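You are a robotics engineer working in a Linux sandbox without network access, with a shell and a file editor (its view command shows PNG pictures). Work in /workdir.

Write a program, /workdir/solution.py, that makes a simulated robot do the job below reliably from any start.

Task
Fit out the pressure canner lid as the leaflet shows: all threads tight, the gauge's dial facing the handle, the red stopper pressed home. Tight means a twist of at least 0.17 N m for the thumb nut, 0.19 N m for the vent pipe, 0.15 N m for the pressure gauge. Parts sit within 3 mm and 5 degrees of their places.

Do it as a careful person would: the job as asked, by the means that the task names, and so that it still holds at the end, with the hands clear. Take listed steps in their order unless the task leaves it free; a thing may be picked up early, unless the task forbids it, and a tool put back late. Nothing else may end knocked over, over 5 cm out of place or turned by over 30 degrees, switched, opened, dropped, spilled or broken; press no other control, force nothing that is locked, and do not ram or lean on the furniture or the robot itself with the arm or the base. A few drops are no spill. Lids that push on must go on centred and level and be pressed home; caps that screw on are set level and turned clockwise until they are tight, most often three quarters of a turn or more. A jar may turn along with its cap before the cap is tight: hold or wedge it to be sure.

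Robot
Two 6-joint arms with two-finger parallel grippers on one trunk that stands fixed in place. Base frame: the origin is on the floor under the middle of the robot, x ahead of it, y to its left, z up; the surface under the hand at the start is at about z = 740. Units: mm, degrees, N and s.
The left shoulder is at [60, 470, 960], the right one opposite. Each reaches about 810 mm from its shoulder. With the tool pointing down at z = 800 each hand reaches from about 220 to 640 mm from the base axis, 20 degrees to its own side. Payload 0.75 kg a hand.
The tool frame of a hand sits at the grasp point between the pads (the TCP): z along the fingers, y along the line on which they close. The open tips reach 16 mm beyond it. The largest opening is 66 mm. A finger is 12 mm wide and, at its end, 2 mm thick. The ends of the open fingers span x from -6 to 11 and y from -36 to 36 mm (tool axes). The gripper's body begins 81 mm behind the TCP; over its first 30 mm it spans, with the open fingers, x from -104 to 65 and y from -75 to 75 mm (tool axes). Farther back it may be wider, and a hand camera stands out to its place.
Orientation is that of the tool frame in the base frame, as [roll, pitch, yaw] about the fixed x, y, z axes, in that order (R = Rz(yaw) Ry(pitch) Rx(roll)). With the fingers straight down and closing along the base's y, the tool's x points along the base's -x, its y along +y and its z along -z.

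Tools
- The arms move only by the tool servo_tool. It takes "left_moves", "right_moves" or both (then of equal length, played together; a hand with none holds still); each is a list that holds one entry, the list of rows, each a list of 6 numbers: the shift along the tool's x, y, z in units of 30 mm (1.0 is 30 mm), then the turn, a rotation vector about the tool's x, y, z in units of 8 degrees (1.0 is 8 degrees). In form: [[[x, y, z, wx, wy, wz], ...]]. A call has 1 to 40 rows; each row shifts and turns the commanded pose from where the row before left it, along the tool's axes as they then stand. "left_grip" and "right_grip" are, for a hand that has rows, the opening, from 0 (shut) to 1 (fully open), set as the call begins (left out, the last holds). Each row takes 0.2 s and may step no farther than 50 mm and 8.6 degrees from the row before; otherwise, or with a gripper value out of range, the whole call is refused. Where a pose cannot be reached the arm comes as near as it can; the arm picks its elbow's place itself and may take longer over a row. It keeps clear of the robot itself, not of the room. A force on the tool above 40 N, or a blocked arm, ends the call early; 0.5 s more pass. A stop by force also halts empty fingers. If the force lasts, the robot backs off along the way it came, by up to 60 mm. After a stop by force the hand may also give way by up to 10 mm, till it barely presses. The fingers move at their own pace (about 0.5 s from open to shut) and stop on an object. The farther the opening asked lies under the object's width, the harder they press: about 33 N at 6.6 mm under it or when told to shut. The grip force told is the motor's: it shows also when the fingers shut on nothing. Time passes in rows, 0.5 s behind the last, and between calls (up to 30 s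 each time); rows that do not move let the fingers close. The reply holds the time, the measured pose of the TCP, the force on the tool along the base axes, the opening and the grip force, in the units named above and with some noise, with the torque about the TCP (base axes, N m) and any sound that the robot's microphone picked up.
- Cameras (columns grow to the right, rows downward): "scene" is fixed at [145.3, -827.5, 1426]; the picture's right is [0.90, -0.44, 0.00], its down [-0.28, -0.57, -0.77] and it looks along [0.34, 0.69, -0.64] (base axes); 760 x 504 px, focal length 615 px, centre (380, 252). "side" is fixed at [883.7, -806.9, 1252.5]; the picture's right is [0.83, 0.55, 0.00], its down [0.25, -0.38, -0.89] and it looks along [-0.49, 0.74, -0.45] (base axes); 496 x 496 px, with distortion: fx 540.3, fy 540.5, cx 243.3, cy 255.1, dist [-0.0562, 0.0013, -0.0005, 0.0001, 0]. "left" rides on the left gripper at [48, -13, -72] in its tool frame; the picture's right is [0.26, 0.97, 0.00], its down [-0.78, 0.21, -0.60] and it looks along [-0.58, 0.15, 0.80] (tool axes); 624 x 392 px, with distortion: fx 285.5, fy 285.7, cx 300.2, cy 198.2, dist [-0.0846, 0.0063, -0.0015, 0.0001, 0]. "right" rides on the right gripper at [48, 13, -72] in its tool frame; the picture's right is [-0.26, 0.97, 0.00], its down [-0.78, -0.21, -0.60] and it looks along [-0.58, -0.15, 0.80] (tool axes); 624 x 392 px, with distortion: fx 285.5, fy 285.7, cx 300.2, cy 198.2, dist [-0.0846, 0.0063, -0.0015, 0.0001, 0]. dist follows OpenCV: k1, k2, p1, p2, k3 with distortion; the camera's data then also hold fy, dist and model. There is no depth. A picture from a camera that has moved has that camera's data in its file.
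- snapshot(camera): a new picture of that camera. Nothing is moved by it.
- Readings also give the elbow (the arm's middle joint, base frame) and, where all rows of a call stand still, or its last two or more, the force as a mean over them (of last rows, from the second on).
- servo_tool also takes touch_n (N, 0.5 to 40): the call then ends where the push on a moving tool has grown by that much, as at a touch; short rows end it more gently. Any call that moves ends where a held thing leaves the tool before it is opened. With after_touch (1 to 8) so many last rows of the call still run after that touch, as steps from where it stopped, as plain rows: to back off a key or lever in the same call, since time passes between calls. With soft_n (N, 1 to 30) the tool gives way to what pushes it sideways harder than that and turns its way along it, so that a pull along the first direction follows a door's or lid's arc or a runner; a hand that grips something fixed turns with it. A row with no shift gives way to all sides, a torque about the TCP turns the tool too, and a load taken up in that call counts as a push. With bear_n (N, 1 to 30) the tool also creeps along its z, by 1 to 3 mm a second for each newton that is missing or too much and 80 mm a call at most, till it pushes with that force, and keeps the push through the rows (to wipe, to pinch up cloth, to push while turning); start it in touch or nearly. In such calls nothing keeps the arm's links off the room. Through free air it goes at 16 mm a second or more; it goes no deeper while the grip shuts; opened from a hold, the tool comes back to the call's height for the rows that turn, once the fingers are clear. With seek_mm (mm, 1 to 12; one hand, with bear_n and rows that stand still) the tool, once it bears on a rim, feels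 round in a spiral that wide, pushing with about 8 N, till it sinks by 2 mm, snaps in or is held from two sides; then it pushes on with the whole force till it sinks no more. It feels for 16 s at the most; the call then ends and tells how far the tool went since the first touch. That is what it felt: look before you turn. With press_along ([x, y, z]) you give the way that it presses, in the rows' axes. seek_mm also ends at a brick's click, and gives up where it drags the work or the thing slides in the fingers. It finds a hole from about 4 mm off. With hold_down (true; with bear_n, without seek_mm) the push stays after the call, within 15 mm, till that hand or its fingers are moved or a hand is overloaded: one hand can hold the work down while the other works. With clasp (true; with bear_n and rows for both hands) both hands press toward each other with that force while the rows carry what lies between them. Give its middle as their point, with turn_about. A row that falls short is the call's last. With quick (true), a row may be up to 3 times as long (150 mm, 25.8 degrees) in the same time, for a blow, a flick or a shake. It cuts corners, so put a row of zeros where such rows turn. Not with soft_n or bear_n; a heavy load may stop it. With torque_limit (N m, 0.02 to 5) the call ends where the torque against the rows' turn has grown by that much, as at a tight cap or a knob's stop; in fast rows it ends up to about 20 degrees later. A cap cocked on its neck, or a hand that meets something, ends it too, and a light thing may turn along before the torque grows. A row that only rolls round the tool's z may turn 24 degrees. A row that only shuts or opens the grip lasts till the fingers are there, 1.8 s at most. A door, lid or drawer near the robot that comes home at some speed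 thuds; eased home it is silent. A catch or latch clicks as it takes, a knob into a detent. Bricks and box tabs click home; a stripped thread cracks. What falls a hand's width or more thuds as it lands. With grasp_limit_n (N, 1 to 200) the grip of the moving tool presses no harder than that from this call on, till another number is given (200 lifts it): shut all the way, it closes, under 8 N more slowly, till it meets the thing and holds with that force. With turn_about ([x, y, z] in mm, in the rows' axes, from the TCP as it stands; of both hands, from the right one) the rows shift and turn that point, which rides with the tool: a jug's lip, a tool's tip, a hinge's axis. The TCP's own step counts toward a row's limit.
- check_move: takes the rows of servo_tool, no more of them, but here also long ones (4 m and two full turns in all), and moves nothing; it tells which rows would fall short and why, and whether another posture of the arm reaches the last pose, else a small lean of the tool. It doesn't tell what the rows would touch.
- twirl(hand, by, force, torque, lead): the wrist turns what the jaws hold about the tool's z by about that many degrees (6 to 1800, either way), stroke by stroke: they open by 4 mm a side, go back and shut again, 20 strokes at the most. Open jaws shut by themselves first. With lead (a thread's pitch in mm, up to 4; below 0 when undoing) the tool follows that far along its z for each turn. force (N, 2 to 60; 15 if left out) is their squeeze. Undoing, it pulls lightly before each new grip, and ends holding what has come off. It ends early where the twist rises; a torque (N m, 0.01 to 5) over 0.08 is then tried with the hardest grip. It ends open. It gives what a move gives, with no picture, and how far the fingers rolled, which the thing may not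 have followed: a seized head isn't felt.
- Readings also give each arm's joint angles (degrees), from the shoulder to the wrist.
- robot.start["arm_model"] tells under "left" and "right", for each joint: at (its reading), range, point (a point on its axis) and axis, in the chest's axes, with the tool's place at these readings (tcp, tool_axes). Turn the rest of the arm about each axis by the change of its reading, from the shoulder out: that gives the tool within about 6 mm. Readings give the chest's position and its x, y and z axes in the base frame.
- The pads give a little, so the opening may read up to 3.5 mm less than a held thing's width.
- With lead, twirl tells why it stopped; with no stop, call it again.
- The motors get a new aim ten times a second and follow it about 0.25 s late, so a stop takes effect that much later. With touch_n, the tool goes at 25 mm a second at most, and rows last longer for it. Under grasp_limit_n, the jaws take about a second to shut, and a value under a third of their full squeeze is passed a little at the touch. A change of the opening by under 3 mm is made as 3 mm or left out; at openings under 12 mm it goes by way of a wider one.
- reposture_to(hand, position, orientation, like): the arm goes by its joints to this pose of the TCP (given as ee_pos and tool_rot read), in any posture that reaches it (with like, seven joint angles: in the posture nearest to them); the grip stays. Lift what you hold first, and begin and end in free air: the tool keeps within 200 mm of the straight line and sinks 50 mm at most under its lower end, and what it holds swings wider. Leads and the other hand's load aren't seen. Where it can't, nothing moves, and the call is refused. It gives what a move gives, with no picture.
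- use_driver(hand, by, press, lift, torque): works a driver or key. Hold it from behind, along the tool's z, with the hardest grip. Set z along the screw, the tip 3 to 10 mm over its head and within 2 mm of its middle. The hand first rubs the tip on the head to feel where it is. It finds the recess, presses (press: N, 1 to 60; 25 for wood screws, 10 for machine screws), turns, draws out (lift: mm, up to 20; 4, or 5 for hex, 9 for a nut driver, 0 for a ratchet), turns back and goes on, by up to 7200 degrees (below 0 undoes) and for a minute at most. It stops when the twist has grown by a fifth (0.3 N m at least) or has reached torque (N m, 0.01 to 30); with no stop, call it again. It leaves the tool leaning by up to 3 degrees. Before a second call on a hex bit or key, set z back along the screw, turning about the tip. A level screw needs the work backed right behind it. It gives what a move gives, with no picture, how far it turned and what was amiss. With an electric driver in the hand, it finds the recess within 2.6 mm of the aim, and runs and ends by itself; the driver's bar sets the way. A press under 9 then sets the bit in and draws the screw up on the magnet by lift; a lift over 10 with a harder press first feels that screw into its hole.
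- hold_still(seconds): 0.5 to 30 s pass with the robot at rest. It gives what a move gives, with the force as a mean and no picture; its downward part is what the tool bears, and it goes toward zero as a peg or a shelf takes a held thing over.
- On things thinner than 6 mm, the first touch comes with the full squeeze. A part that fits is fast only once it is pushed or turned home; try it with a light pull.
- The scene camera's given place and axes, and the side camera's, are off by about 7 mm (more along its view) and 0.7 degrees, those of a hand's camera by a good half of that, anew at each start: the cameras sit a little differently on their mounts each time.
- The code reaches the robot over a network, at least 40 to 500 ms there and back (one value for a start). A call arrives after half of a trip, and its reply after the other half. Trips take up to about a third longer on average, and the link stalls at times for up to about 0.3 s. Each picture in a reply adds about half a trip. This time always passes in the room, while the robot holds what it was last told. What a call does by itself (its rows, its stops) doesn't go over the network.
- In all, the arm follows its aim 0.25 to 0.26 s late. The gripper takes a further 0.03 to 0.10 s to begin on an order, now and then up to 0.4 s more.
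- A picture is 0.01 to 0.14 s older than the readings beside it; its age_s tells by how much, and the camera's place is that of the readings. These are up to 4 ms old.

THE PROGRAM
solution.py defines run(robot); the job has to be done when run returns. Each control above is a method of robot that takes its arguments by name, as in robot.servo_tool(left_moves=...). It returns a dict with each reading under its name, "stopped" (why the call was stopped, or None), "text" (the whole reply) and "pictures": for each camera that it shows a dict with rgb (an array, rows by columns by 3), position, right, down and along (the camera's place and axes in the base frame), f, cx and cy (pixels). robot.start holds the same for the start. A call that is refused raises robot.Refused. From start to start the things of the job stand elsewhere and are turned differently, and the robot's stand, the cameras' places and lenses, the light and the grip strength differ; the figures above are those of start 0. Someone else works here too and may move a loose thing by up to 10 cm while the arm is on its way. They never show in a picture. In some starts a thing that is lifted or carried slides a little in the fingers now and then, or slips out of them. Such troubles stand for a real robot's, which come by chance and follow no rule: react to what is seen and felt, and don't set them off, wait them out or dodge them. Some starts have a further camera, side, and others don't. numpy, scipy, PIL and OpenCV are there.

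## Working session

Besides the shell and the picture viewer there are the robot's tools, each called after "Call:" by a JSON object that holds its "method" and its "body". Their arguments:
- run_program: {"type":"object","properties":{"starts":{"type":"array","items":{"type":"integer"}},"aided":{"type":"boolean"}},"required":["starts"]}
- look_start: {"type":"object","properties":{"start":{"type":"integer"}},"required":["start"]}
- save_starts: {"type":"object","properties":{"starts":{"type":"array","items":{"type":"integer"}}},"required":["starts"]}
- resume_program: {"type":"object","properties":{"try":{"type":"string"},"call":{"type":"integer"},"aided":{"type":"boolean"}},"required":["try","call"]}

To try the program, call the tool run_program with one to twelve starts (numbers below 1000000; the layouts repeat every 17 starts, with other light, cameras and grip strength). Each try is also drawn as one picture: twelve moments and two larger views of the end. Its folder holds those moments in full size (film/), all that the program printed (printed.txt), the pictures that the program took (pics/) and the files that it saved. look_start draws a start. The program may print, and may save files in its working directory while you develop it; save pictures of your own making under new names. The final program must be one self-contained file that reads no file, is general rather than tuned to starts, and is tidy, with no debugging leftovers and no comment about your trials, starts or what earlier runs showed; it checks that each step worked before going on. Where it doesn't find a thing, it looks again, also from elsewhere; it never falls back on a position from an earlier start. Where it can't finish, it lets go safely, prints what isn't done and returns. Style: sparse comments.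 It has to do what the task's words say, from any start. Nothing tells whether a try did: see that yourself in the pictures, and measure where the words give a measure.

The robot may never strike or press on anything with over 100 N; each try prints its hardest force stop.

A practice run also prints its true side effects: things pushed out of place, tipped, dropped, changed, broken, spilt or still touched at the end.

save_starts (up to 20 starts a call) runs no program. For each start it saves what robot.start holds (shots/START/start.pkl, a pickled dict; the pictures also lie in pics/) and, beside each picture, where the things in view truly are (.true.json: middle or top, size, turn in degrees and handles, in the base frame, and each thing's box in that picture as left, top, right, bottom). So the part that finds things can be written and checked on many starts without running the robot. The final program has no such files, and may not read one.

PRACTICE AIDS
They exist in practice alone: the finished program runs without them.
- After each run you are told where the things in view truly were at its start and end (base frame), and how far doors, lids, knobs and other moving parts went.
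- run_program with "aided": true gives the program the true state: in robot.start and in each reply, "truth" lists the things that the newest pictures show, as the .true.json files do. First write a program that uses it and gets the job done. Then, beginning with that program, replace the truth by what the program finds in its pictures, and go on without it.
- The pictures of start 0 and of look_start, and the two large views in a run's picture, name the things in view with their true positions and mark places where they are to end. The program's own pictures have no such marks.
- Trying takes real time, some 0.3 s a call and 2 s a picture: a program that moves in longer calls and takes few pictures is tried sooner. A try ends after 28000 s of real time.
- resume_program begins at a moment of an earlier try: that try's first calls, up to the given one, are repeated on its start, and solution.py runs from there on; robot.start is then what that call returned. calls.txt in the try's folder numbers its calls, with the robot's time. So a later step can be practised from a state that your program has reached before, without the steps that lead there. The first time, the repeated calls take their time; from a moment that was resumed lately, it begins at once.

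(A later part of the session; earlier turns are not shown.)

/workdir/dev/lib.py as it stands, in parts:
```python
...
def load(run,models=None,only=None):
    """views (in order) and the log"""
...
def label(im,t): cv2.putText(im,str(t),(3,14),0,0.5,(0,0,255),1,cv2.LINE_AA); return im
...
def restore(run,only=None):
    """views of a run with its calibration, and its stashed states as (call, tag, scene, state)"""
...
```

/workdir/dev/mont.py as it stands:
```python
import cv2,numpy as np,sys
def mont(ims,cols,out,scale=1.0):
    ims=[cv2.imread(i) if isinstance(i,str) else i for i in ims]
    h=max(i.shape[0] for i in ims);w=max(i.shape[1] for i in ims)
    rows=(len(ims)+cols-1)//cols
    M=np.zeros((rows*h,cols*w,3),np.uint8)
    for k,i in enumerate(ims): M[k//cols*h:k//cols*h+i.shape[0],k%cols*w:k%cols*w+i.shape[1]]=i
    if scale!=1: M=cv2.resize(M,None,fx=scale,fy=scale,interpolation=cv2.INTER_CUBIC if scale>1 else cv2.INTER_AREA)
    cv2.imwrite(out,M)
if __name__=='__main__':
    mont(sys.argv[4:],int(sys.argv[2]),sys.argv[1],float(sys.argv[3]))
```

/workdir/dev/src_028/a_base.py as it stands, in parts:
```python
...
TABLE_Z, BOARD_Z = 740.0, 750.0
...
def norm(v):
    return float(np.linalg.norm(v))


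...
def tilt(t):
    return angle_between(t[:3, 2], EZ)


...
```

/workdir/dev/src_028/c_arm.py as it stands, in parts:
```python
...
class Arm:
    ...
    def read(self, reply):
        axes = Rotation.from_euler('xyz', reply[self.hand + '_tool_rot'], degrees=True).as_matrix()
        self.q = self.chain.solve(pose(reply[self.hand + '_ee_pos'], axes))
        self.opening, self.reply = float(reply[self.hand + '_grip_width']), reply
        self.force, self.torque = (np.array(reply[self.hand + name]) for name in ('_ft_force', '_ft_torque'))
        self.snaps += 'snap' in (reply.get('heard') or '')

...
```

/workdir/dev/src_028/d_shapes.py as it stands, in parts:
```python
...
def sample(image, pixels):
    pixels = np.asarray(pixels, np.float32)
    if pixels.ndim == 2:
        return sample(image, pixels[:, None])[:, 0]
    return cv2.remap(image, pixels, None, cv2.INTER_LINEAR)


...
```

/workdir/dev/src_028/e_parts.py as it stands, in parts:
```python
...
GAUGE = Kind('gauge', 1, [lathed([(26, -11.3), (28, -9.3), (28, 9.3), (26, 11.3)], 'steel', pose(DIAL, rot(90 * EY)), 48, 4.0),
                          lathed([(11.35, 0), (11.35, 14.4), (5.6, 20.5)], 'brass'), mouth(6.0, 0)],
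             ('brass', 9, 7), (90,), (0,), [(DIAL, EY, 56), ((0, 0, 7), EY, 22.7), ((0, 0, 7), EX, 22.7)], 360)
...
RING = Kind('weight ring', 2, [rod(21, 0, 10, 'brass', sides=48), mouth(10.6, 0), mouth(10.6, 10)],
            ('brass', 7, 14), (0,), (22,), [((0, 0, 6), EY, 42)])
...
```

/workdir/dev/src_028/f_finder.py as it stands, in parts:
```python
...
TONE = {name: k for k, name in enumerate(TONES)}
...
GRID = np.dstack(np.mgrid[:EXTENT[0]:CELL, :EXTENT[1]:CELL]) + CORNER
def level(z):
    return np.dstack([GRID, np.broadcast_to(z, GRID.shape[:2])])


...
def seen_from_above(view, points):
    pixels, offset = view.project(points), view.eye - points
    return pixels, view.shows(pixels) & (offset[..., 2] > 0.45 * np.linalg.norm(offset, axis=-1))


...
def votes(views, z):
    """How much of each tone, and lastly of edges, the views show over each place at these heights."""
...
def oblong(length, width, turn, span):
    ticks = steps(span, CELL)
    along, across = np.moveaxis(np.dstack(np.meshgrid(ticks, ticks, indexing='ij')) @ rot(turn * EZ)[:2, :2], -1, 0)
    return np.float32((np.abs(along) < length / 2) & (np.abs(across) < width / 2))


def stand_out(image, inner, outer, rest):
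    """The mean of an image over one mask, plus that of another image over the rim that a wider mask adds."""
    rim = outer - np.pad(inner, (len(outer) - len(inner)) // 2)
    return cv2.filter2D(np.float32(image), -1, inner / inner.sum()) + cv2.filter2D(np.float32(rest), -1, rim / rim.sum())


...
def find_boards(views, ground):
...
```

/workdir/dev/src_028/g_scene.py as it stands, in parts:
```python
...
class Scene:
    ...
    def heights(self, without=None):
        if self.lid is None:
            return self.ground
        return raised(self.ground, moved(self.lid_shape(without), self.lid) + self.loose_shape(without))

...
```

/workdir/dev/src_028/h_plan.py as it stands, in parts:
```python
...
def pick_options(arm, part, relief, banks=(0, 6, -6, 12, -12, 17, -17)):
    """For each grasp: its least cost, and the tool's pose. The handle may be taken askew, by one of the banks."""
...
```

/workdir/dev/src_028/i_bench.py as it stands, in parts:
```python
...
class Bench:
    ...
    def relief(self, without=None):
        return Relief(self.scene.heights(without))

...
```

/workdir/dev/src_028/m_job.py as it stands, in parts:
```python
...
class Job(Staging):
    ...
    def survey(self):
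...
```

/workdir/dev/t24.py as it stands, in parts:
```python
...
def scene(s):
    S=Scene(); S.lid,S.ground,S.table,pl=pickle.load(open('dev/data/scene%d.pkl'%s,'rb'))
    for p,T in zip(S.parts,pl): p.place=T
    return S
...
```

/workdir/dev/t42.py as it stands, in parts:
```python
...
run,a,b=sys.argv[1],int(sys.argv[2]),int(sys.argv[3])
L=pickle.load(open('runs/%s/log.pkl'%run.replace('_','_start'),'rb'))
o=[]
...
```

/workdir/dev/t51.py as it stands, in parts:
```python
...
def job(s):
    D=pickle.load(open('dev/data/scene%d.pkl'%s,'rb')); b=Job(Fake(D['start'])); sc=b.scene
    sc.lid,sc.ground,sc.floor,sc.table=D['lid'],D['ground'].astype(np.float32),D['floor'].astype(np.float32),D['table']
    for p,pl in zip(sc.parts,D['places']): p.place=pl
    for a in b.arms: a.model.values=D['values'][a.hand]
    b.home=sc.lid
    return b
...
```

```bash
cd /workdir; python3 - <<'E'
import json
T=json.load(open('shots/100/pics/000_scene.true.json'))
print(T.keys())
for t in T['things']:
    print({k:v for k,v in t.items() if k not in('box',)})
E
```

```text
dict_keys(['time_s', 'things'])
{'name': 'canner lid', 'centre': [452.0, 88.0, 780.0], 'size': [270.0, 270.0, 80.0], 'yaw': -92.0, 'tilt': 0, 'foot_top_z': [740.0, 820.0]}
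{'name': 'bridge handle', 'centre': [569.0, 359.0, 763.0], 'size': [140.0, 24.0, 34.0], 'yaw': -171.0, 'tilt': 5, 'foot_top_z': [740.0, 786.0]}
{'name': 'sealing washer', 'centre': [407.0, 402.0, 759.0], 'size': [25.0, 25.0, 4.0], 'yaw': -89.0, 'tilt': 0, 'foot_top_z': [757.0, 761.0]}
{'name': 'sealing washer', 'centre': [408.0, 342.0, 759.0], 'size': [25.0, 25.0, 4.0], 'yaw': -89.0, 'tilt': 0, 'foot_top_z': [757.0, 761.0]}
{'name': 'pressure regulator', 'centre': [309.0, -233.0, 773.0], 'size': [38.0, 38.0, 46.0], 'yaw': -177.0, 'tilt': 0, 'foot_top_z': [750.0, 796.0]}
{'name': 'weight ring', 'centre': [569.0, -182.0, 755.0], 'size': [42.0, 42.0, 10.0], 'yaw': -57.0, 'tilt': 0, 'foot_top_z': [750.0, 760.0]}
{'name': 'weight ring', 'centre': [562.0, -271.0, 755.0], 'size': [42.0, 42.0, 10.0], 'yaw': 59.0, 'tilt': 0, 'foot_top_z': [750.0, 760.0]}
{'name': 'thumb nut', 'centre': [379.0, 476.0, 758.0], 'size': [25.0, 25.0, 16.0], 'yaw': 27.0, 'tilt': 0, 'foot_top_z': [750.0, 766.0]}
{'name': 'thumb nut', 'centre': [343.0, 332.0, 758.0], 'size': [25.0, 25.0, 16.0], 'yaw': 85.0, 'tilt': 0, 'foot_top_z': [750.0, 766.0]}
{'name': 'vent pipe', 'centre': [301.0, 276.0, 759.0], 'size': [25.0, 25.0, 44.0], 'yaw': -50.0, 'tilt': 105, 'foot_top_z': [741.0, 778.0]}
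{'name': 'pressure gauge', 'centre': [458.0, -192.0, 761.0], 'size': [56.0, 23.0, 74.0], 'yaw': 162.0, 'tilt': 90, 'foot_top_z': [749.0, 773.0]}
{'name': 'safety stopper', 'centre': [508.0, 506.0, 750.0], 'size': [21.0, 21.0, 18.0], 'yaw': -174.0, 'tilt': 90, 'foot_top_z': [736.0, 765.0]}
{'name': 'canner parts board', 'centre': [455.0, -180.0, 749.0], 'size': [220.0, 300.0, 19.0], 'yaw': -90.0, 'tilt': 0, 'foot_top_z': [740.0, 759.0]}
{'name': 'canner parts board', 'centre': [437.0, 373.0, 751.0], 'size': [220.0, 300.0, 22.0], 'yaw': -89.0, 'tilt': 0, 'foot_top_z': [740.0, 761.0]}
{'name': 'canner lid leaflet', 'centre': [737.0, 80.0, 873.0], 'size': [420.0, 193.0, 265.0], 'yaw': -87.0, 'tilt': 0, 'foot_top_z': [740.0, 1005.0]}
```

```bash
cd /workdir; cat > dev/t55.py <<'E'
import glob,json,os,numpy as np
def layout(s):
    T={}
    for f in glob.glob(f'/workdir/shots/{s}/pics/*.true.json'):
        for t in json.load(open(f))['things']: T[(t['name'],tuple(t['centre']))]=t
    return [T[k] for k in sorted(T)]
S=sorted(map(int,os.listdir('/workdir/shots')))
for l in range(17):
    ref=layout(l); worst=0; names=set()
    for s in S:
        if s%17==l and s!=l:
            for t in layout(s):
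                names.add(t['name'])
                d=[np.linalg.norm(np.subtract(t['centre'],r['centre'])) for r in ref if r['name']==t['name']]
                if d and min(d)>worst: worst=min(d); w=(s,t['name'])
    print(l,round(worst,1),w if worst else '',[n for n in names if not any(k in n for k in('canner','washer','ring','nut','pressure','pipe','stopper','handle'))])
for l,n in((14,'weight ring'),(16,'pressure gauge')):
    print([(t['centre'],t['yaw'],t['tilt']) for t in layout(l) if t['name']==n])
E
python3 dev/t55.py; cat > /tmp/x.py <<'E'
exec(open('/workdir/dev/t51.py').read().split("if __name__")[0])
for s,k in((14,RING),(16,GAUGE)):
    b=job(s)
    for p in b.scene.parts:
        if p.kind is k:
            print(s,p.middle,tilt(p.place),p.place[:3,2],p.place[:3,0],[np.sort(pick_options(a,p,b.relief(p))[0])[:6] for a in b.arms])
    print(b.arms[1].model.values)
E
python3 /tmp/x.py
```

```text
0 0  []
1 1.0 (120, 'canner parts board') []
2 1.0 (104, 'vent pipe') []
3 1.0 (122, 'pressure gauge') []
4 1.0 (123, 'vent pipe') []
5 1.0 (107, 'canner parts board') []
6 1.0 (125, 'bridge handle') []
7 4.0 (109, 'safety stopper') []
8 1.0 (178, 'canner lid') []
9 1.4 (162, 'pressure regulator') []
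10 0  []
11 1.0 (113, 'canner parts board') []
12 1.0 (131, 'thumb nut') []
13 1.0 (115, 'canner parts board') []
14 0  []
15 1.4 (100, 'canner parts board') []
16 1.0 (118, 'canner lid') []
[([603.0, -236.0, 755.0], -70.0, 0), ([653.0, -383.0, 753.0], 85.0, 25)]
[([557.0, -381.0, 761.0], -32.0, 91)]
14 [ 605.96 -231.06  755.24] 0.0037598045260509062 [ 0. -0.  1.] [ 1.    0.03 -0.  ] [array([inf, inf, inf, inf, inf, inf]), array([1.08, 1.15, 1.15, 1.39, 1.9 , 2.05])]
14 [ 658.85 -378.18  753.26] 25.059545695144873 [ 0.36 -0.22  0.91] [ 0.6  -0.69 -0.41] [array([inf, inf, inf, inf, inf, inf]), array([0.44, 0.44, 0.46, 1.23, 1.32, 1.34])]
[-0.14 -0.04 -0.27  2.33 -1.41 -2.5   0.   -0.    0.   -0.   -0.14  0.    3.62  2.91 -8.09 -0.5  -0.24 -0.07 -1.   -2.87 -0.51]
16 [ 554.24 -390.64  759.95] 90.00094228464448 [-0.54 -0.84 -0.  ] [ 0. -0.  1.] [array([inf, inf, inf, inf, inf, inf]), array([0.3 , 0.3 , 0.55, 0.55, 0.56, 0.57])]
[-0.95  0.18  0.28 -0.11  0.79 -0.21  0.   -0.01 -0.    0.01 -0.15  0.   -4.75 -3.93  5.64  0.2  -0.16  0.01  0.6  -1.75  1.46]
```

```bash
cd /workdir; cat > dev/t56.py <<'E'
exec(open('/workdir/dev/lib.py').read())
ims=[]
for run in sys.argv[1:]:
    V,L,mod,S=restore(run,only=lambda n:False); sc=S[0][2]
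    h=sc.heights(); im=cv2.applyColorMap(np.uint8(np.clip((h-735)*3,0,255)),cv2.COLORMAP_TURBO)[::-1,::-1]
    ims.append(label(cv2.resize(im,None,fx=.5,fy=.5),run))
while len(ims)%2: ims.append(0*ims[0])
cv2.imwrite('v/a.png',np.vstack([np.hstack(ims[k:k+2]) for k in range(0,len(ims),2)]))
E
python3 dev/t56.py 028_31 028_33 028_30 028_32 028_17 028_18 028_22 028_24; cat src/f_finder.py | sed -n 1,130p
```

```text
# ---------------------------------------------------------------- finding things

# Middle and spread of each tone: logarithms of red over green, blue over green and brightness, against a middle grey.
TONES = {'table': ((-0.125, -0.02, -0.1), (0.045, 0.05, 0.35)), 'board': ((0.11, -0.25, 0), (0.08, 0.1, 0.3)),
         'steel': ((0.015, -0.015, 0.05), (0.04, 0.06, 0.35)), 'dark': ((0.02, -0.04, -1.15), (0.1, 0.11, 0.3)),
         'brass': ((0.23, -1.07, -0.45), (0.14, 0.32, 0.6)), 'blue': ((-0.55, 0.31, -0.25), (0.15, 0.1, 0.5)),
         'red': ((1.2, -0.17, -0.7), (0.3, 0.16, 0.5))}
TONE = {name: k for k, name in enumerate(TONES)}
SLANTS = 8
CORNER, EXTENT, CELL = np.array([150.0, -720.0]), (720, 1440), 3
GRID = np.dstack(np.mgrid[:EXTENT[0]:CELL, :EXTENT[1]:CELL]) + CORNER


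def level(z):
    return np.dstack([GRID, np.broadcast_to(z, GRID.shape[:2])])


def log_colour(rgb):
    red, green, blue = np.moveaxis(np.log(rgb.astype(np.float32) + 4), -1, 0)
    return np.stack([red - green, blue - green, (red + green + blue) / 3], -1)


def seen_from_above(view, points):
    pixels, offset = view.project(points), view.eye - points
    return pixels, view.shows(pixels) & (offset[..., 2] > 0.45 * np.linalg.norm(offset, axis=-1))


def middle_grey(views):
    """How a camera renders the lid's grey, which is the commonest hue beside that of the table."""
    colours = []
    for view in views:
        pixels, seen = seen_from_above(view, level(TABLE_Z)[50:200:3, ::3])
        colours.append(log_colour(sample(view.rgb, pixels))[seen])
    colours = np.vstack(colours)
    counts, reds, blues = np.histogram2d(colours[:, 0], colours[:, 1], 80, [(-0.4, 0.4)] * 2)
    pairs = ndimage.gaussian_filter(counts, 1) * (1 + np.roll(ndimage.gaussian_filter(counts, 3), (12, 2), (0, 1)))
    row, column = np.unravel_index(pairs.argmax(), counts.shape)
    return np.array([reds[row] + 0.005, blues[column] + 0.005, np.median(colours[:, 2])])


def layers(view):
    """Per pixel, from 0 to 255: how likely each tone is, then how clear an edge of each slant is."""
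    if view.layers is None:
        colour = log_colour(cv2.GaussianBlur(view.rgb, (0, 0), 0.7)) - view.model.grey
        odds = np.array([np.exp(-0.5 * (((colour - middle) / spread) ** 2).sum(2)) for middle, spread in np.float32([*TONES.values()])])
        edges, (gx, gy) = [], gradients(view)
        for x, y, _ in np.float32([bearing(180 * k / SLANTS) for k in range(SLANTS)]):
            across, along = gy * x - gx * y, gx * x + gy * y
            energy = (across ** 2 - 3 * along ** 2).sum(2).clip(0)
            edges.append(cv2.GaussianBlur(energy / (energy + 50), (0, 0), 0.8))
        view.layers = np.uint8(255 * np.concatenate([odds / (odds.sum(0) + 0.01), edges]) * (view.clear > 0))
    return view.layers


def votes(views, z):
    """How much of each tone, and lastly of edges, the views show over each place at these heights."""
    points = level(z)
    total, count = np.zeros((len(TONES) + SLANTS, *GRID.shape[:2]), np.float32), np.zeros(GRID.shape[:2])
    for view in views:
        pixels, seen = seen_from_above(view, points)
        column, row = np.rint(pixels[seen]).astype(int).T
        total[:, seen] += layers(view)[:, row, column]
        count += seen
    return np.concatenate([total[:len(TONES)], total[None, len(TONES):].sum(1)]) / (255 * np.maximum(count, 2))


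def disc(radius):
    span = np.arange(-int(radius) - 1, int(radius) + 2)
    return np.float32(np.hypot(span[:, None], span) <= radius)


def oblong(length, width, turn, span):
    ticks = steps(span, CELL)
    along, across = np.moveaxis(np.dstack(np.meshgrid(ticks, ticks, indexing='ij')) @ rot(turn * EZ)[:2, :2], -1, 0)
    return np.float32((np.abs(along) < length / 2) & (np.abs(across) < width / 2))


def stand_out(image, inner, outer, rest):
    """The mean of an image over one mask, plus that of another image over the rim that a wider mask adds."""
    rim = outer - np.pad(inner, (len(outer) - len(inner)) // 2)
    return cv2.filter2D(np.float32(image), -1, inner / inner.sum()) + cv2.filter2D(np.float32(rest), -1, rim / rim.sum())


def match(shape, place, view, shifts=np.zeros((1, 3))):
    """How well a view shows the shape's edges and tones, for each shift of its pose."""
    eye = apply(inverse(place), view.eye)
    points, tangents, outward, owner = outline(shape, eye)
    some = np.flatnonzero(view.shows(view.project(apply(place, points))))
    if len(some) < 8:
        return np.zeros(len(shifts))
    trust = min(1, len(some) / min(60, 0.8 * len(points)))
    some = some[np.linspace(0, len(some) - 1, min(len(some), 70)).astype(int)]
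    pixels, along, out = (view.project(apply(place, points[some] + 0.1 * step)) for step in (0, tangents[some], outward[some]))
    along = unit(along - pixels)
    normals = along[:, ::-1] * [1, -1]
    normals *= np.sign((normals * (out - pixels)).sum(1, keepdims=True))
    slant = np.rint(np.arctan2(along[:, 1], along[:, 0]) * SLANTS / np.pi).astype(int) % SLANTS
    tone = np.array([TONE.get(solid.tone, -1) for solid in shape])[owner[some]]
    beyond = 2 * (points + outward)[some] - eye
    rim = np.flatnonzero((tone >= 0) & outward[some].any(1) & ~np.any([solid.hides(eye, beyond) for solid in shape], 0))
    layer = np.r_[len(TONES) + slant, tone[rim], tone[rim]]
    weight = np.r_[np.full(len(some), 1 / len(some)), np.repeat([0.5, -0.5], len(rim)) / max(len(rim), 8)]
    at = np.vstack([pixels, (pixels - 2 * normals)[rim], (pixels + 2.5 * normals)[rim]])
    points = apply(place, points[np.r_[some, some[rim], some[rim]]])
    slopes = np.float32([(view.project(points + step) - view.project(points - step)) / 2 for step in np.eye(3)])
    column, row = (np.rint(np.float32(shifts) @ slopes[..., k] + np.float32(at[:, k])).astype(np.int32).clip(0, size - 1)
                   for k, size in enumerate(view.shape[::-1]))
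    cells = (np.int32(layer) * view.shape[0] + row) * view.shape[1] + column
    return layers(view).take(cells) @ np.float32(trust * weight / 255)


def steps(reach, step):
    return np.arange(-(reach // step), reach // step + 1) * step


def lattice(*axes):
    return np.stack(np.meshgrid(*axes, indexing='ij'), -1).reshape(-1, len(axes))


def grain(views, point):
    """The step of a search that the nearest view calls for."""
    return np.clip(min(norm(view.eye - point) for view in views) / 110, 1, 2)


def best_views(views, point, count=5):
    around = point + 14 * np.array([0 * EX, EX, -EX, EY, -EY])
    views = [v for v in views if v.eye[2] > point[2] + 30 and v.shows(v.project(around)).mean() > 0.7]
    return sorted(views, key=lambda v: norm(v.eye - point) ** 2 / (v.eye[2] - point[2]))[:count]
```

View /workdir/v/a.png

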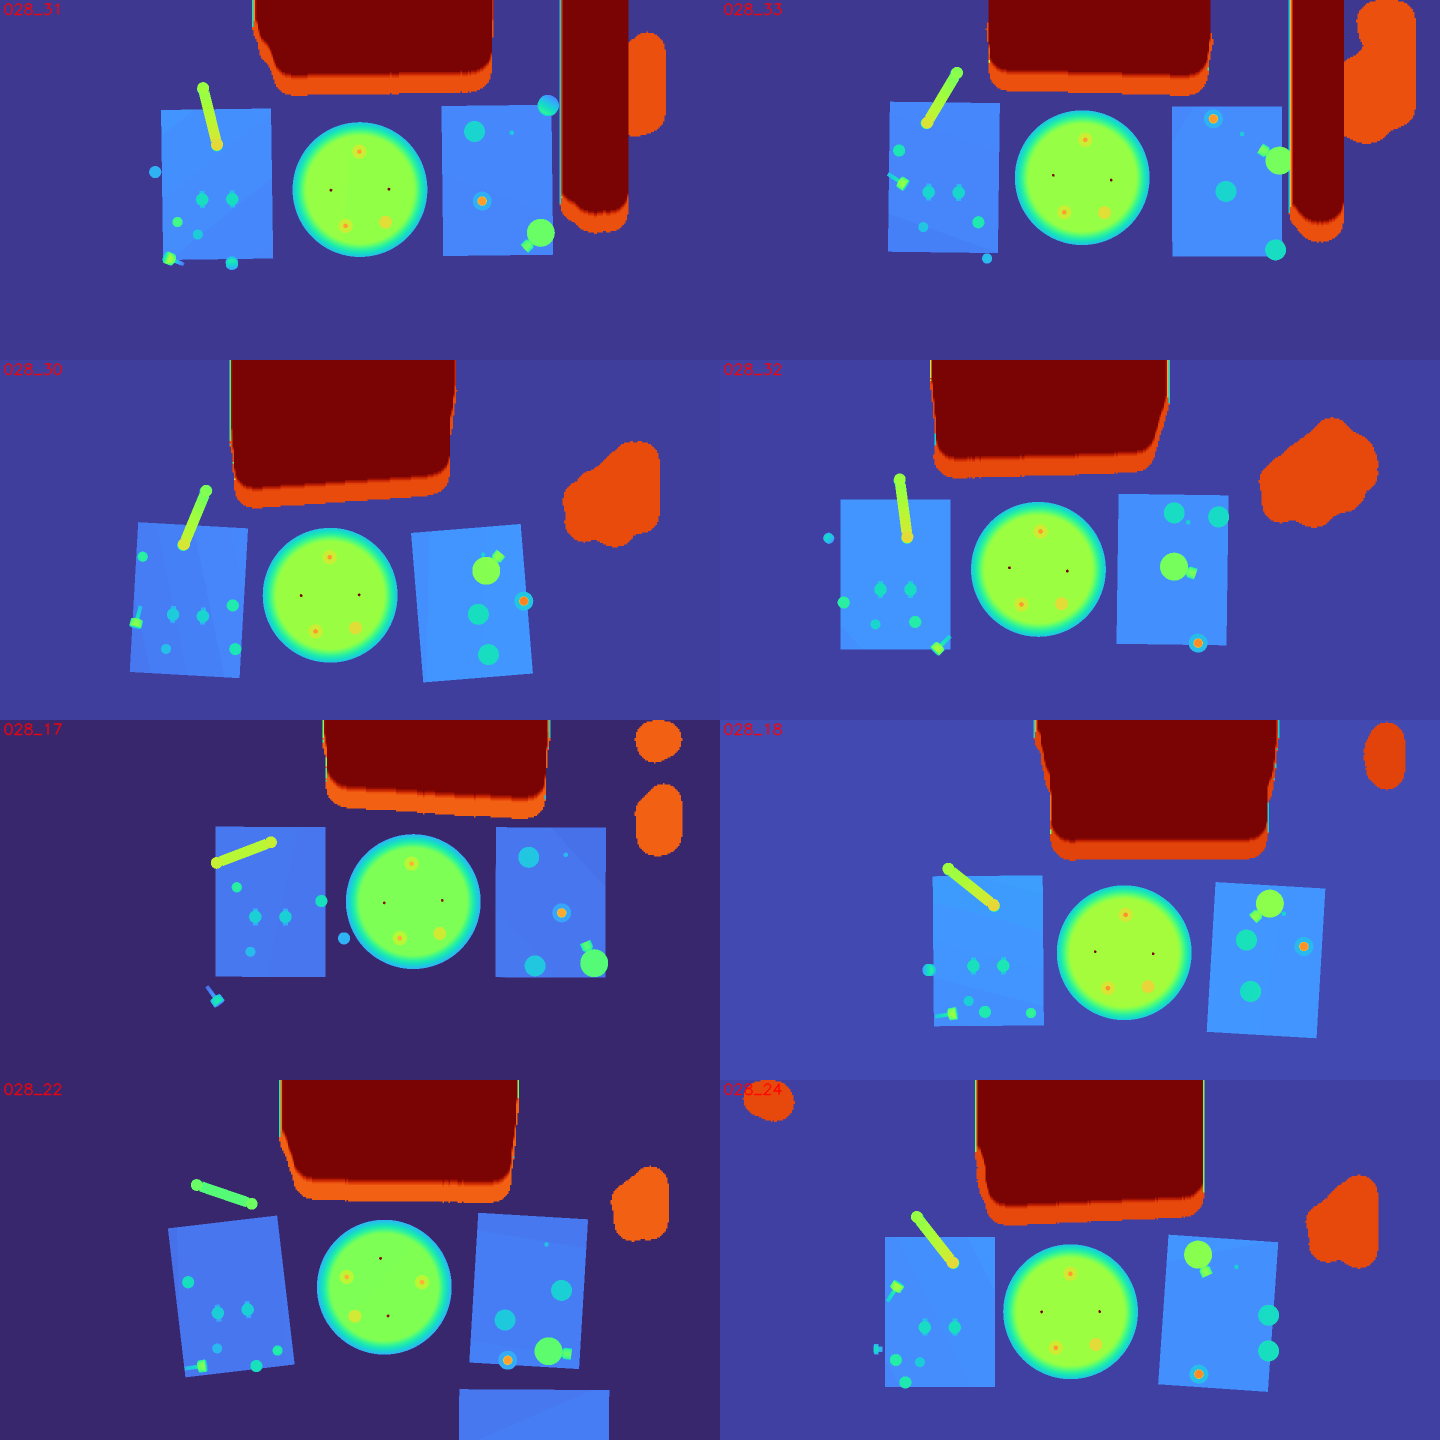

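```bash
cd /workdir; cat > dev/t57.py <<'E'
exec(open('/workdir/dev/lib.py').read())
def ortho(V,z=740):
    P=level(z); tot=np.zeros(P.shape); c=np.zeros(P.shape[:2])
    for v in V:
        px,seen=seen_from_above(v,P); tot[seen]+=sample(v.rgb,px)[seen]; c+=seen
    return np.uint8(tot/np.maximum(c,1)[...,None])[::-1,::-1,::-1]
if __name__=='__main__':
  rows=[]
  for run in sys.argv[1:]:
    V,L,mod,S=restore(run,only=lambda n:n<=80); t=votes(V,BOARD_Z-2)
    tone=np.uint8(255*np.dstack([t[TONE['steel']],t[TONE['table']],t[TONE['board']]]))[::-1,::-1]
    rows.append(np.hstack([label(ortho(V).copy(),run),tone]))
  cv2.imwrite('v/a.png',cv2.resize(np.vstack(rows),None,fx=1.4,fy=1.4))
E
python3 dev/t57.py 028_31 028_33 028_22; python3 - <<'E'
import cv2,numpy as np
cv2.imwrite('/workdir/v/b.png',np.hstack([cv2.imread('/workdir/runs/028_start%d/pics/000_scene.png'%s) for s in (31,33)]))
E
sed -n 130,256p src/f_finder.py
```

```text
    return sorted(views, key=lambda v: norm(v.eye - point) ** 2 / (v.eye[2] - point[2]))[:count]


def search(shape, places, views, reach, rise, tipping=0.3, tries=3):
    """The pose near one of the places that fits the views best, and its score (about 1 for a clear find)."""
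    if not views:
        return places[0], 0.0
    step = grain(views, apply(places[0], edge_points(shape[:1]).mean(0)))
    shifts = lattice(steps(reach, step), steps(reach, step), steps(rise, 1.5 * step))
    scores = np.array([sum(match(shape, place, view, shifts) for view in views) for place in places])
    found = []
    for k in np.argsort(-scores.max(1))[:tries]:
        start = shifted(places[k], shifts[scores[k].argmax()])
        place, share, _ = fit(shape, start, views, (4, 4, 4, tipping, tipping, 10), REACHES[2 * (tipping < 1):])
        found.append((place, share / 2 + np.mean([match(shape, place, view) for view in views])))
    return max(found, key=lambda f: f[1])


def lightness(view, place, points):
    return log_colour(sample(view.rgb, view.project(apply(place, points))))[:, 2]


def faces(view, place, point, normal):
    """How squarely a view sees a face."""
    point = apply(place, point)
    return max(0.0, unit(view.eye - point) @ place[:3, :3] @ normal - 0.3) * view.shows(view.project(point))


def printed(view, place, side):
    """From -1 to 1: whether a view shows fine dark print on a flat side of the gauge."""
    points = lattice([11.3 * side], steps(16, 1), steps(16, 1)) + DIAL
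    shade = lightness(view, place, points).reshape(33, 33)
    seen = view.shows(view.project(apply(place, points)))
    ink = (ndimage.median_filter(shade, 7) - shade).ravel()
    return np.clip(ink[seen].mean() / 0.012 - 1, -1, 1) if seen.mean() > 0.5 else 0.0


def right_way_round(kind, place, views, margin=0.0):
    """Settles what the outline leaves open: the end of a nut that has the hole, the side of a gauge that has the dial."""
    ring = np.array([bearing(angle) for angle in range(0, 360, 20)])
    if kind is NUT:
        other = place @ kind.flip
        doubt = [sum(faces(v, p, 0 * EZ, -EZ) * (lightness(v, p, 1.8 * ring).mean() - np.median(lightness(v, p, 7 * ring)) + 0.35)
                     for v in views) for p in (place, other)]
        return other if doubt[1] < doubt[0] else place
    if kind is GAUGE:
        doubt = sum(side * faces(v, place, DIAL, side * EX) * printed(v, place, side) for v in views for side in (1, -1))
        return place @ spun(180.0 * (doubt > margin))
    if kind in (WASHER, RING) and tilt(place) > 90:
        return place @ kind.flip
    return place


def search_part(kind, point, ground, views, anyhow=False):
    """Tries a part in its attitudes on the ground, with its mark near a point. Leaning has to fit clearly better."""
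    def places(attitudes):
        return [pose(np.r_[point - (r @ kind.mark)[:2], ground - (kind.points @ r[2]).min()], r) for r in attitudes]

    views, reach = best_views(views, np.r_[point, ground + 12]), 8 if kind.patch > 7 else 6
    place, score = max((search(kind.shape, places(kind.attitudes([rest])), views, reach, 9, 0.1) for rest in kind.rests),
                       key=lambda f: f[1])
    if kind is HANDLE:
        place, score = search(kind.shape, [place @ pose(y * EY) for y in steps(42, 14)], views, reach, 3, 0.1)
    other, rival = search(kind.shape, [place] + places(kind.attitudes(kind.leans)), views, reach, 9, 10, 4)
    if anyhow and max(score, rival) < kind.sure:
        attitudes = kind.attitudes(range(18, 180, 18), (0,) if kind.round else range(0, 180, 20), 2.5)
        other, rival = search(kind.shape, [other] + [shifted(p, 6 * EZ) for p in places(attitudes)], views[:3], reach, 12, 10, 12)
    if rival > score + 0.04:
        place, score = other, rival
    return right_way_round(kind, place, views), score


def fit_lid(shape, place, views, point, reach, turn):
    """The lid's pose near an earlier one, most exact at one of its points, and the share of its fittings that were seen."""
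    fittings, point, step = shape[len(LID_BODY):], apply(place, point), grain(views, apply(place, point))
    shifts = lattice(steps(reach, step), steps(reach, step), [0])
    places = np.array([turned(place, angle * EZ, point) for angle in steps(turn, 1.5 * step)])
    scores = np.array([sum(2 * match(fittings, p, view, shifts) + match(LID_BODY, p, view, shifts) for view in views) for p in places])
    found = []
    for start in [place] + [shifted(places[k], shifts[scores[k].argmax()]) for k in np.argsort(-scores.max(1))[:3]]:
        seen, share, _ = fit(shape, start, views, (4, 4, 1.5, 0.3, 0.3, 2.5), (4, 3, 2, 2, 1.5))
        found.append((seen, (share + fit(fittings, seen, views, np.full(6, 0.01), (1.5,))[1]) / 2))
    seen, share = max(found, key=lambda f: f[1])
    return shifted(upright(seen), apply(seen - upright(seen), apply(inverse(place), point))), share


def find_lid(views, ground, shape):
    steel, table = ground[TONE['steel']], ground[TONE['table']] + ground[TONE['board']]
    score = stand_out(steel, disc(125 / CELL), disc(160 / CELL), table)
    centre = np.r_[GRID[np.unravel_index(score.argmax(), score.shape)], TABLE_Z]
    views = best_views(views, centre + LID_TOP * EZ, 8)
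    if not views:
        raise Trouble('the lid is not in view')
    centre = fit(LID_BODY, pose(centre), views, (15, 15, 3, 0.3, 0.3, 0.01), (16, 12, 8, 6, 4, 3, 2))[0][:3, 3]
    place, share = fit_lid(shape, pose(centre), views, LID_TOP * EZ, 2, 180)
    note('find lid', share)
    if share < 0.4:
        raise Trouble('the lid is not recognised')
    return fit(shape, place, views, (3, 3, 3, 0.05, 0.05, 2), (3, 2, 2, 1.5))[0]


def find_boards(views, ground):
    headings, boards = np.arange(-90, 90, 3.0), []
    scores = np.zeros((len(headings), *GRID.shape[:2]), np.float32)
    for score, turn in zip(scores, headings):
        score[:] = stand_out(ground[TONE['board']], oblong(300, 220, turn, 216), oblong(340, 260, turn, 216), ground[TONE['table']])
    while scores.max() > 1.1:
        turn, *cell = np.unravel_index(scores.argmax(), scores.shape)
        centre = np.r_[GRID[tuple(cell)], BOARD_Z]
        scores[:, np.linalg.norm(GRID - centre[:2], axis=2) < 200] = 0
        boards.append(fit(BOARD, pose(centre) @ spun(headings[turn]), best_views(views, centre, 8), (6, 6, 3, 0.4, 0.4, 3))[0])
    return boards


def patches(kind, ground, views, free):
    """Places, the likeliest first, where the views agree on a patch of the kind's tone."""
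    scores = []
    for rise in {round((attitude @ kind.mark)[2] - (kind.points @ attitude[2]).min(), -1) for attitude in kind.attitudes(kind.rests)}:
        tones = votes(views, ground + rise + 2)
        image = (tones[TONE[kind.tone]] + 0.5 * tones[-1] * (kind is PIPE)) * free
        if kind is HANDLE:
            scores += [stand_out(image, oblong(138, 20, turn, 99), oblong(170, 50, turn, 99), -image) for turn in range(0, 180, 6)]
        else:
            scores.append(ndimage.gaussian_filter(image, kind.patch / CELL) - ndimage.gaussian_filter(image, 2 * kind.patch / CELL))
    best = np.max(scores, 0) * free
    peaks = np.argwhere((best == ndimage.maximum_filter(best, 7)) & (best > 0.015))
    return sorted(map(tuple, peaks), key=lambda cell: -best[cell])
```

View /workdir/v/a.png

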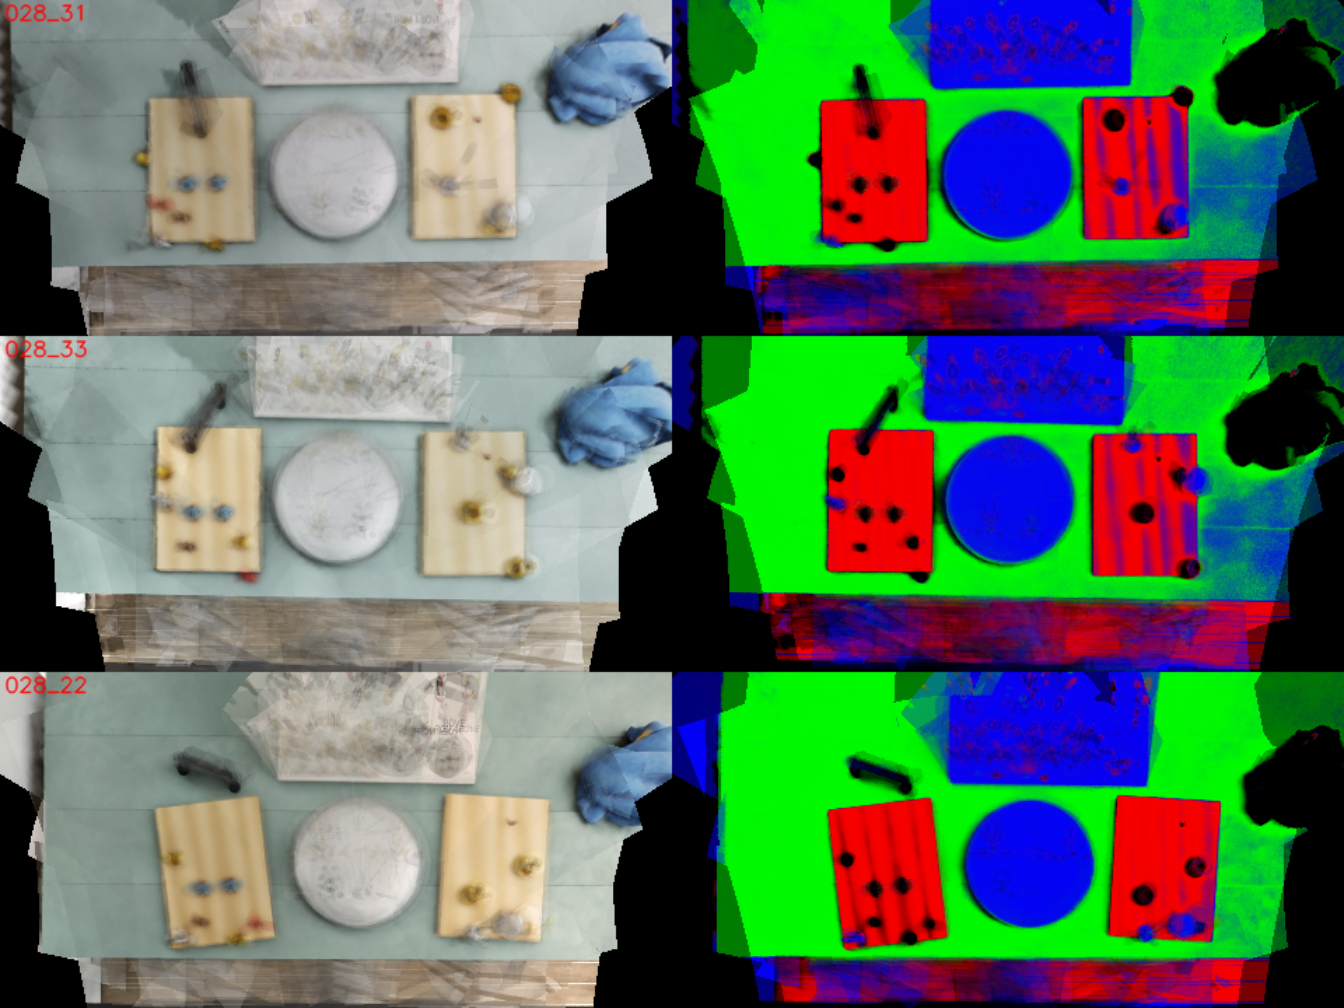

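View /workdir/v/b.png

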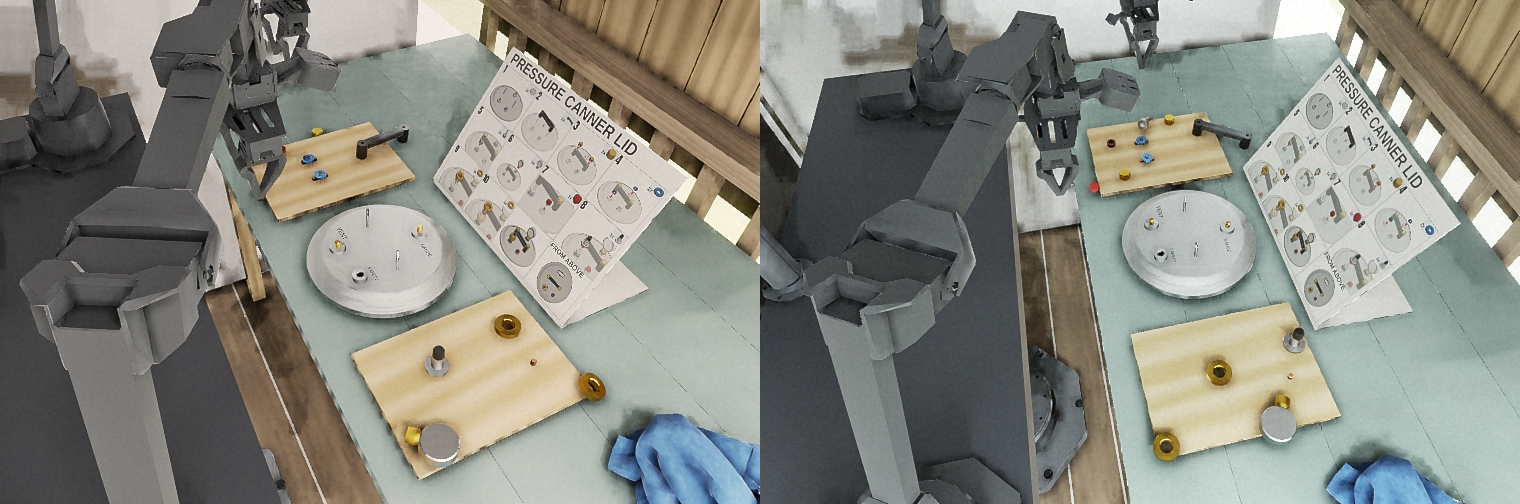

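```bash
cd /workdir; cat > dev/t58.py <<'E'
exec(open('/workdir/dev/t57.py').read().split("if __name__")[0])
for run in sys.argv[1:]:
    f='dev/data/votes_%s.pkl'%run
    if os.path.exists(f): continue
    try:
        if run[0]=='s':
            s=int(run[1:]); V,L,mod,P=survey(s); lid=pickle.load(open('dev/data/scene%d.pkl'%s,'rb'))['lid']
        else:
            L=pickle.load(open('runs/%s/log.pkl'%run.replace('_','_start'),'rb')); n0=[n for n in L['notes'] if n[1]=='state'][0][0]
            V,L,mod,S=restore(run,only=lambda n:n<=n0); lid=S[0][2].lid
        t=votes(V,BOARD_Z-2)
        pickle.dump(dict(tones=t.astype(np.float16),lid=lid,boards=find_boards(V,t),ortho=ortho(V)),open(f,'wb'))
    except Exception as e: print(run,repr(e)[:80])
E
R=$(ls -d runs/02[3578]_start* | sed 's/runs\///; s/_start/_/' | sort -t_ -k2,2n -u); echo $R
(python3 dev/t58.py $R & python3 dev/t58.py $(seq -f 's%g' 0 16); wait); ls dev/data/votes* | wc -l
```

```text
023_0 023_1 025_2 023_3 027_4 023_5 027_6 023_7 025_8 027_9 027_10 023_11 025_12 028_17 028_18 028_22 028_24 028_30 028_31 028_32 028_33
38
```

```bash
cd /workdir; cat > dev/t59.py <<'E'
exec(open('/workdir/dev/lib.py').read())
ims=[]
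for f in sorted(glob.glob('dev/data/votes_*.pkl')):
    D=pickle.load(open(f,'rb')); t=D['tones'].astype(np.float32)
    im=np.uint8(255*np.dstack([t[TONE['steel']],t[TONE['table']],(ndimage.uniform_filter(t[-1],11)*2.5).clip(0,1)]))[::-1,::-1].copy()
    ims.append(label(cv2.resize(im,None,fx=.7,fy=.7,interpolation=cv2.INTER_AREA),f[15:-4]+' %d'%len(D['boards'])))
while len(ims)%5: ims.append(0*ims[0])
cv2.imwrite('v/a.png',np.vstack([np.hstack(ims[k:k+5]) for k in range(0,len(ims),5)]))
E
python3 dev/t59.py
```

```text
(no output)
```

View /workdir/v/a.png

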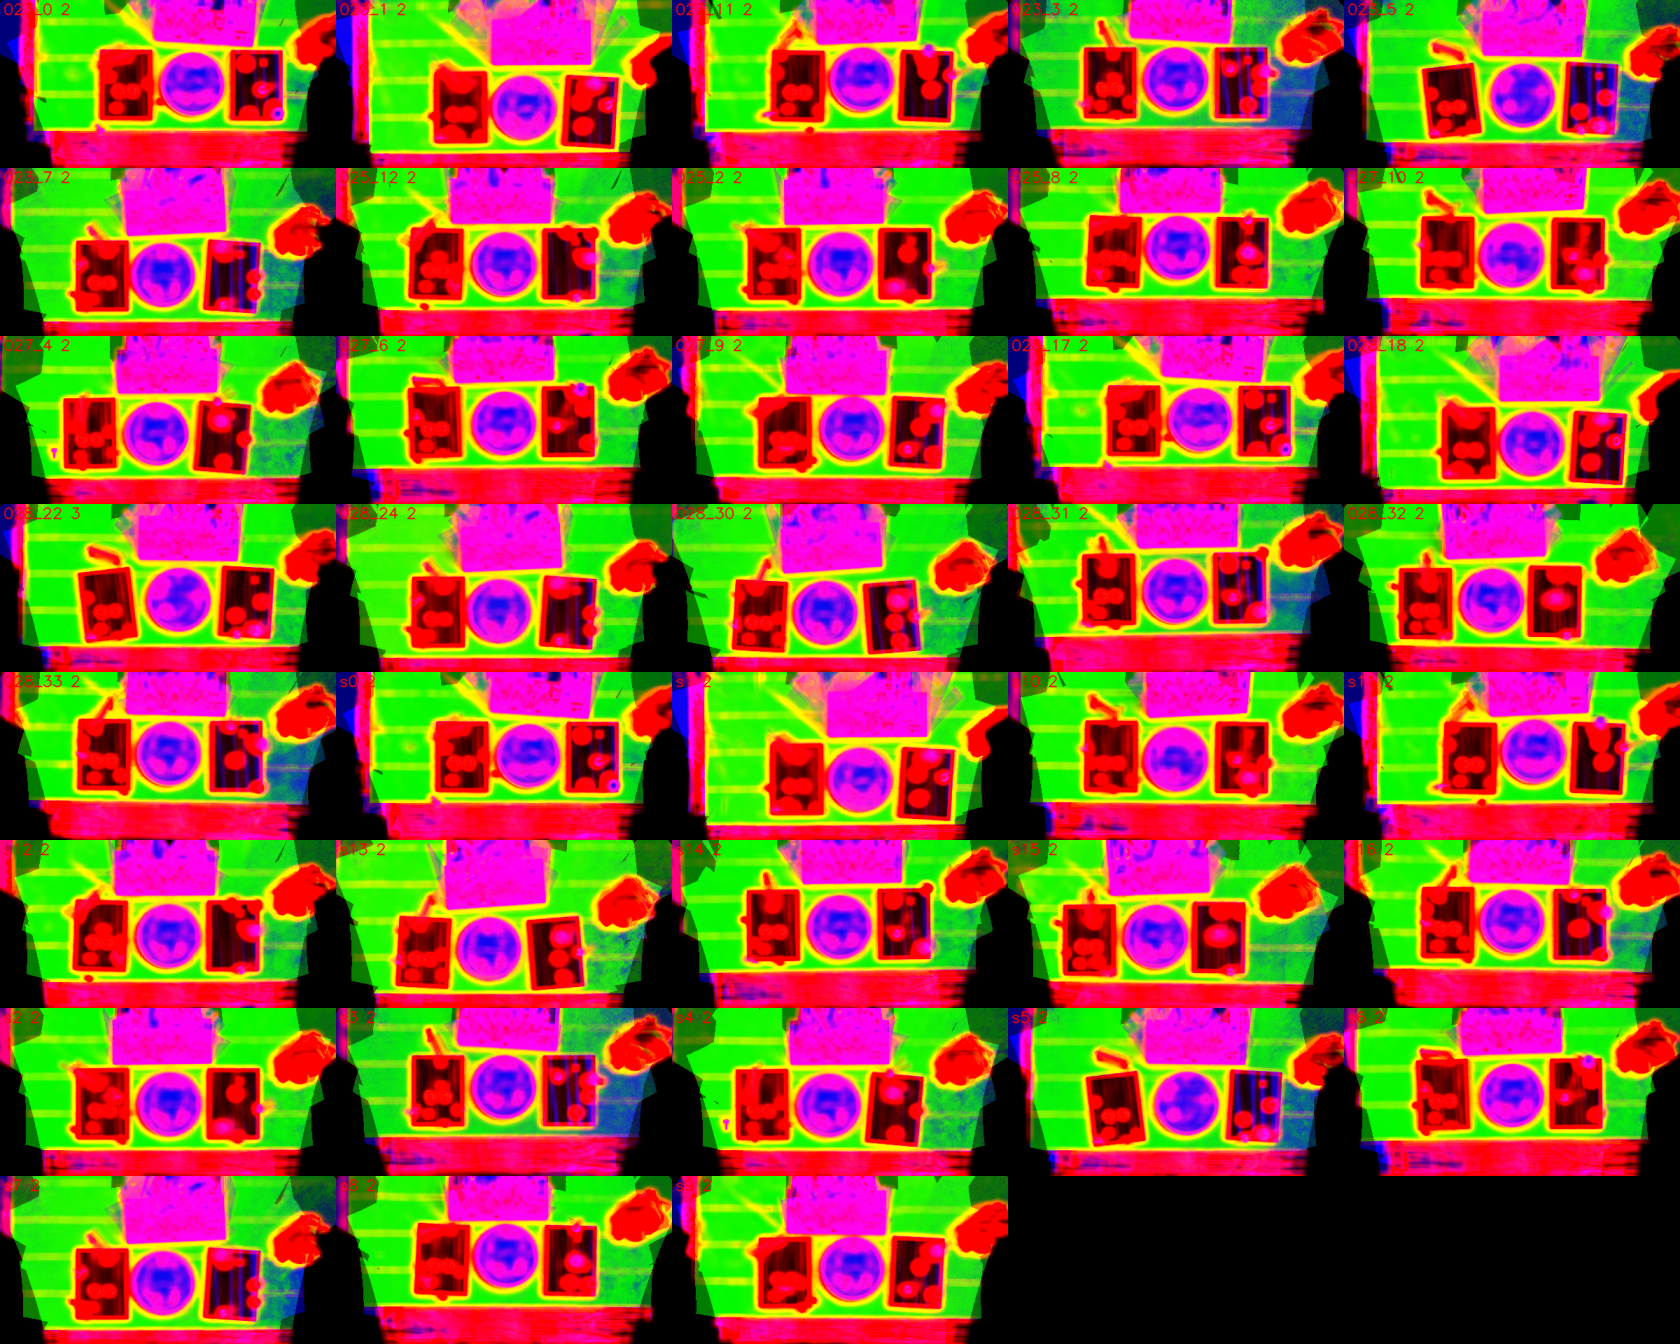

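```bash
cd /workdir; cat > dev/t60.py <<'E'
exec(open('/workdir/dev/lib.py').read())
def top(inner,rest):
    headings=np.arange(-90,90,6.0); scores=np.array([stand_out(inner, oblong(300, 220, t, 216), oblong(340, 260, t, 216), rest) for t in headings]); o=[]
    for _ in range(3):
        turn,*cell=np.unravel_index(scores.argmax(),scores.shape); o.append(scores.max()); scores[:, np.linalg.norm(GRID-GRID[tuple(cell)],axis=2)<200]=-9
    return o
R=[]
for f in sorted(glob.glob('dev/data/votes_*.pkl')):
    D=pickle.load(open(f,'rb')); t=D['tones'].astype(np.float32); b,tb,st,e=t[TONE['board']],t[TONE['table']],t[TONE['steel']],ndimage.uniform_filter(t[-1],11)
    bare=tb+st*(e<0.15)
    R.append([top(b,tb),top(b,bare),top(b-e,bare-b),top(b-2*e,-b),top((b>0.25)*1.-e,bare-b)])
R=np.array(R); print('min 2nd',R[:,:,1].min(0),'\nmax 3rd',R[:,:,2].max(0),'\nmin gap',(R[:,:,1]-R[:,:,2]).min(0),'\nmed 2nd',np.median(R[:,:,1],0))
for f in ('028_31','028_33','023_3','023_5','s1','028_22'):
    t=pickle.load(open('dev/data/votes_%s.pkl'%f,'rb'))['tones'].astype(np.float32); e=ndimage.uniform_filter(t[-1],11); st=t[TONE['steel']]
    print(f,'glare e',np.percentile(e[70:130,45:90],[50,90,99]),'table',np.percentile(t[TONE['table']][70:130,45:90],[1,10,50]),'leaflet e',np.percentile(e[200:230,200:250],[1,10,50]),'steel',np.percentile(st[200:230,200:250],[1,10,50]))
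E
python3 dev/t60.py
```

```text
min 2nd [ 1.25  1.26  0.81 -0.02  0.87] 
max 3rd [ 1.11  1.12  0.95 -0.    0.95] 
min gap [0.24 0.24 0.   0.   0.  ] 
med 2nd [ 1.41  1.41  0.91 -0.    0.99]
028_31 glare e [0.01 0.12 0.15] table [0.   0.22 0.4 ] leaflet e [0.36 0.49 0.78] steel [0.47 0.67 0.81]
028_33 glare e [0.02 0.13 0.16] table [0.17 0.27 0.39] leaflet e [0.44 0.59 0.88] steel [0.42 0.64 0.81]
023_3 glare e [0.03 0.13 0.18] table [0.06 0.16 0.3 ] leaflet e [0.35 0.61 0.93] steel [0.42 0.61 0.8 ]
023_5 glare e [0.03 0.23 0.76] table [0.24 0.31 0.41] leaflet e [0.28 0.32 0.45] steel [0.69 0.78 0.94]
s1 glare e [0.25 0.75 1.67] table [0.   0.   0.88] leaflet e [0.42 0.53 0.69] steel [0.38 0.58 0.8 ]
028_22 glare e [0.04 0.37 0.91] table [0.63 0.76 0.83] leaflet e [0.39 0.46 0.6 ] steel [0.62 0.76 0.94]
```

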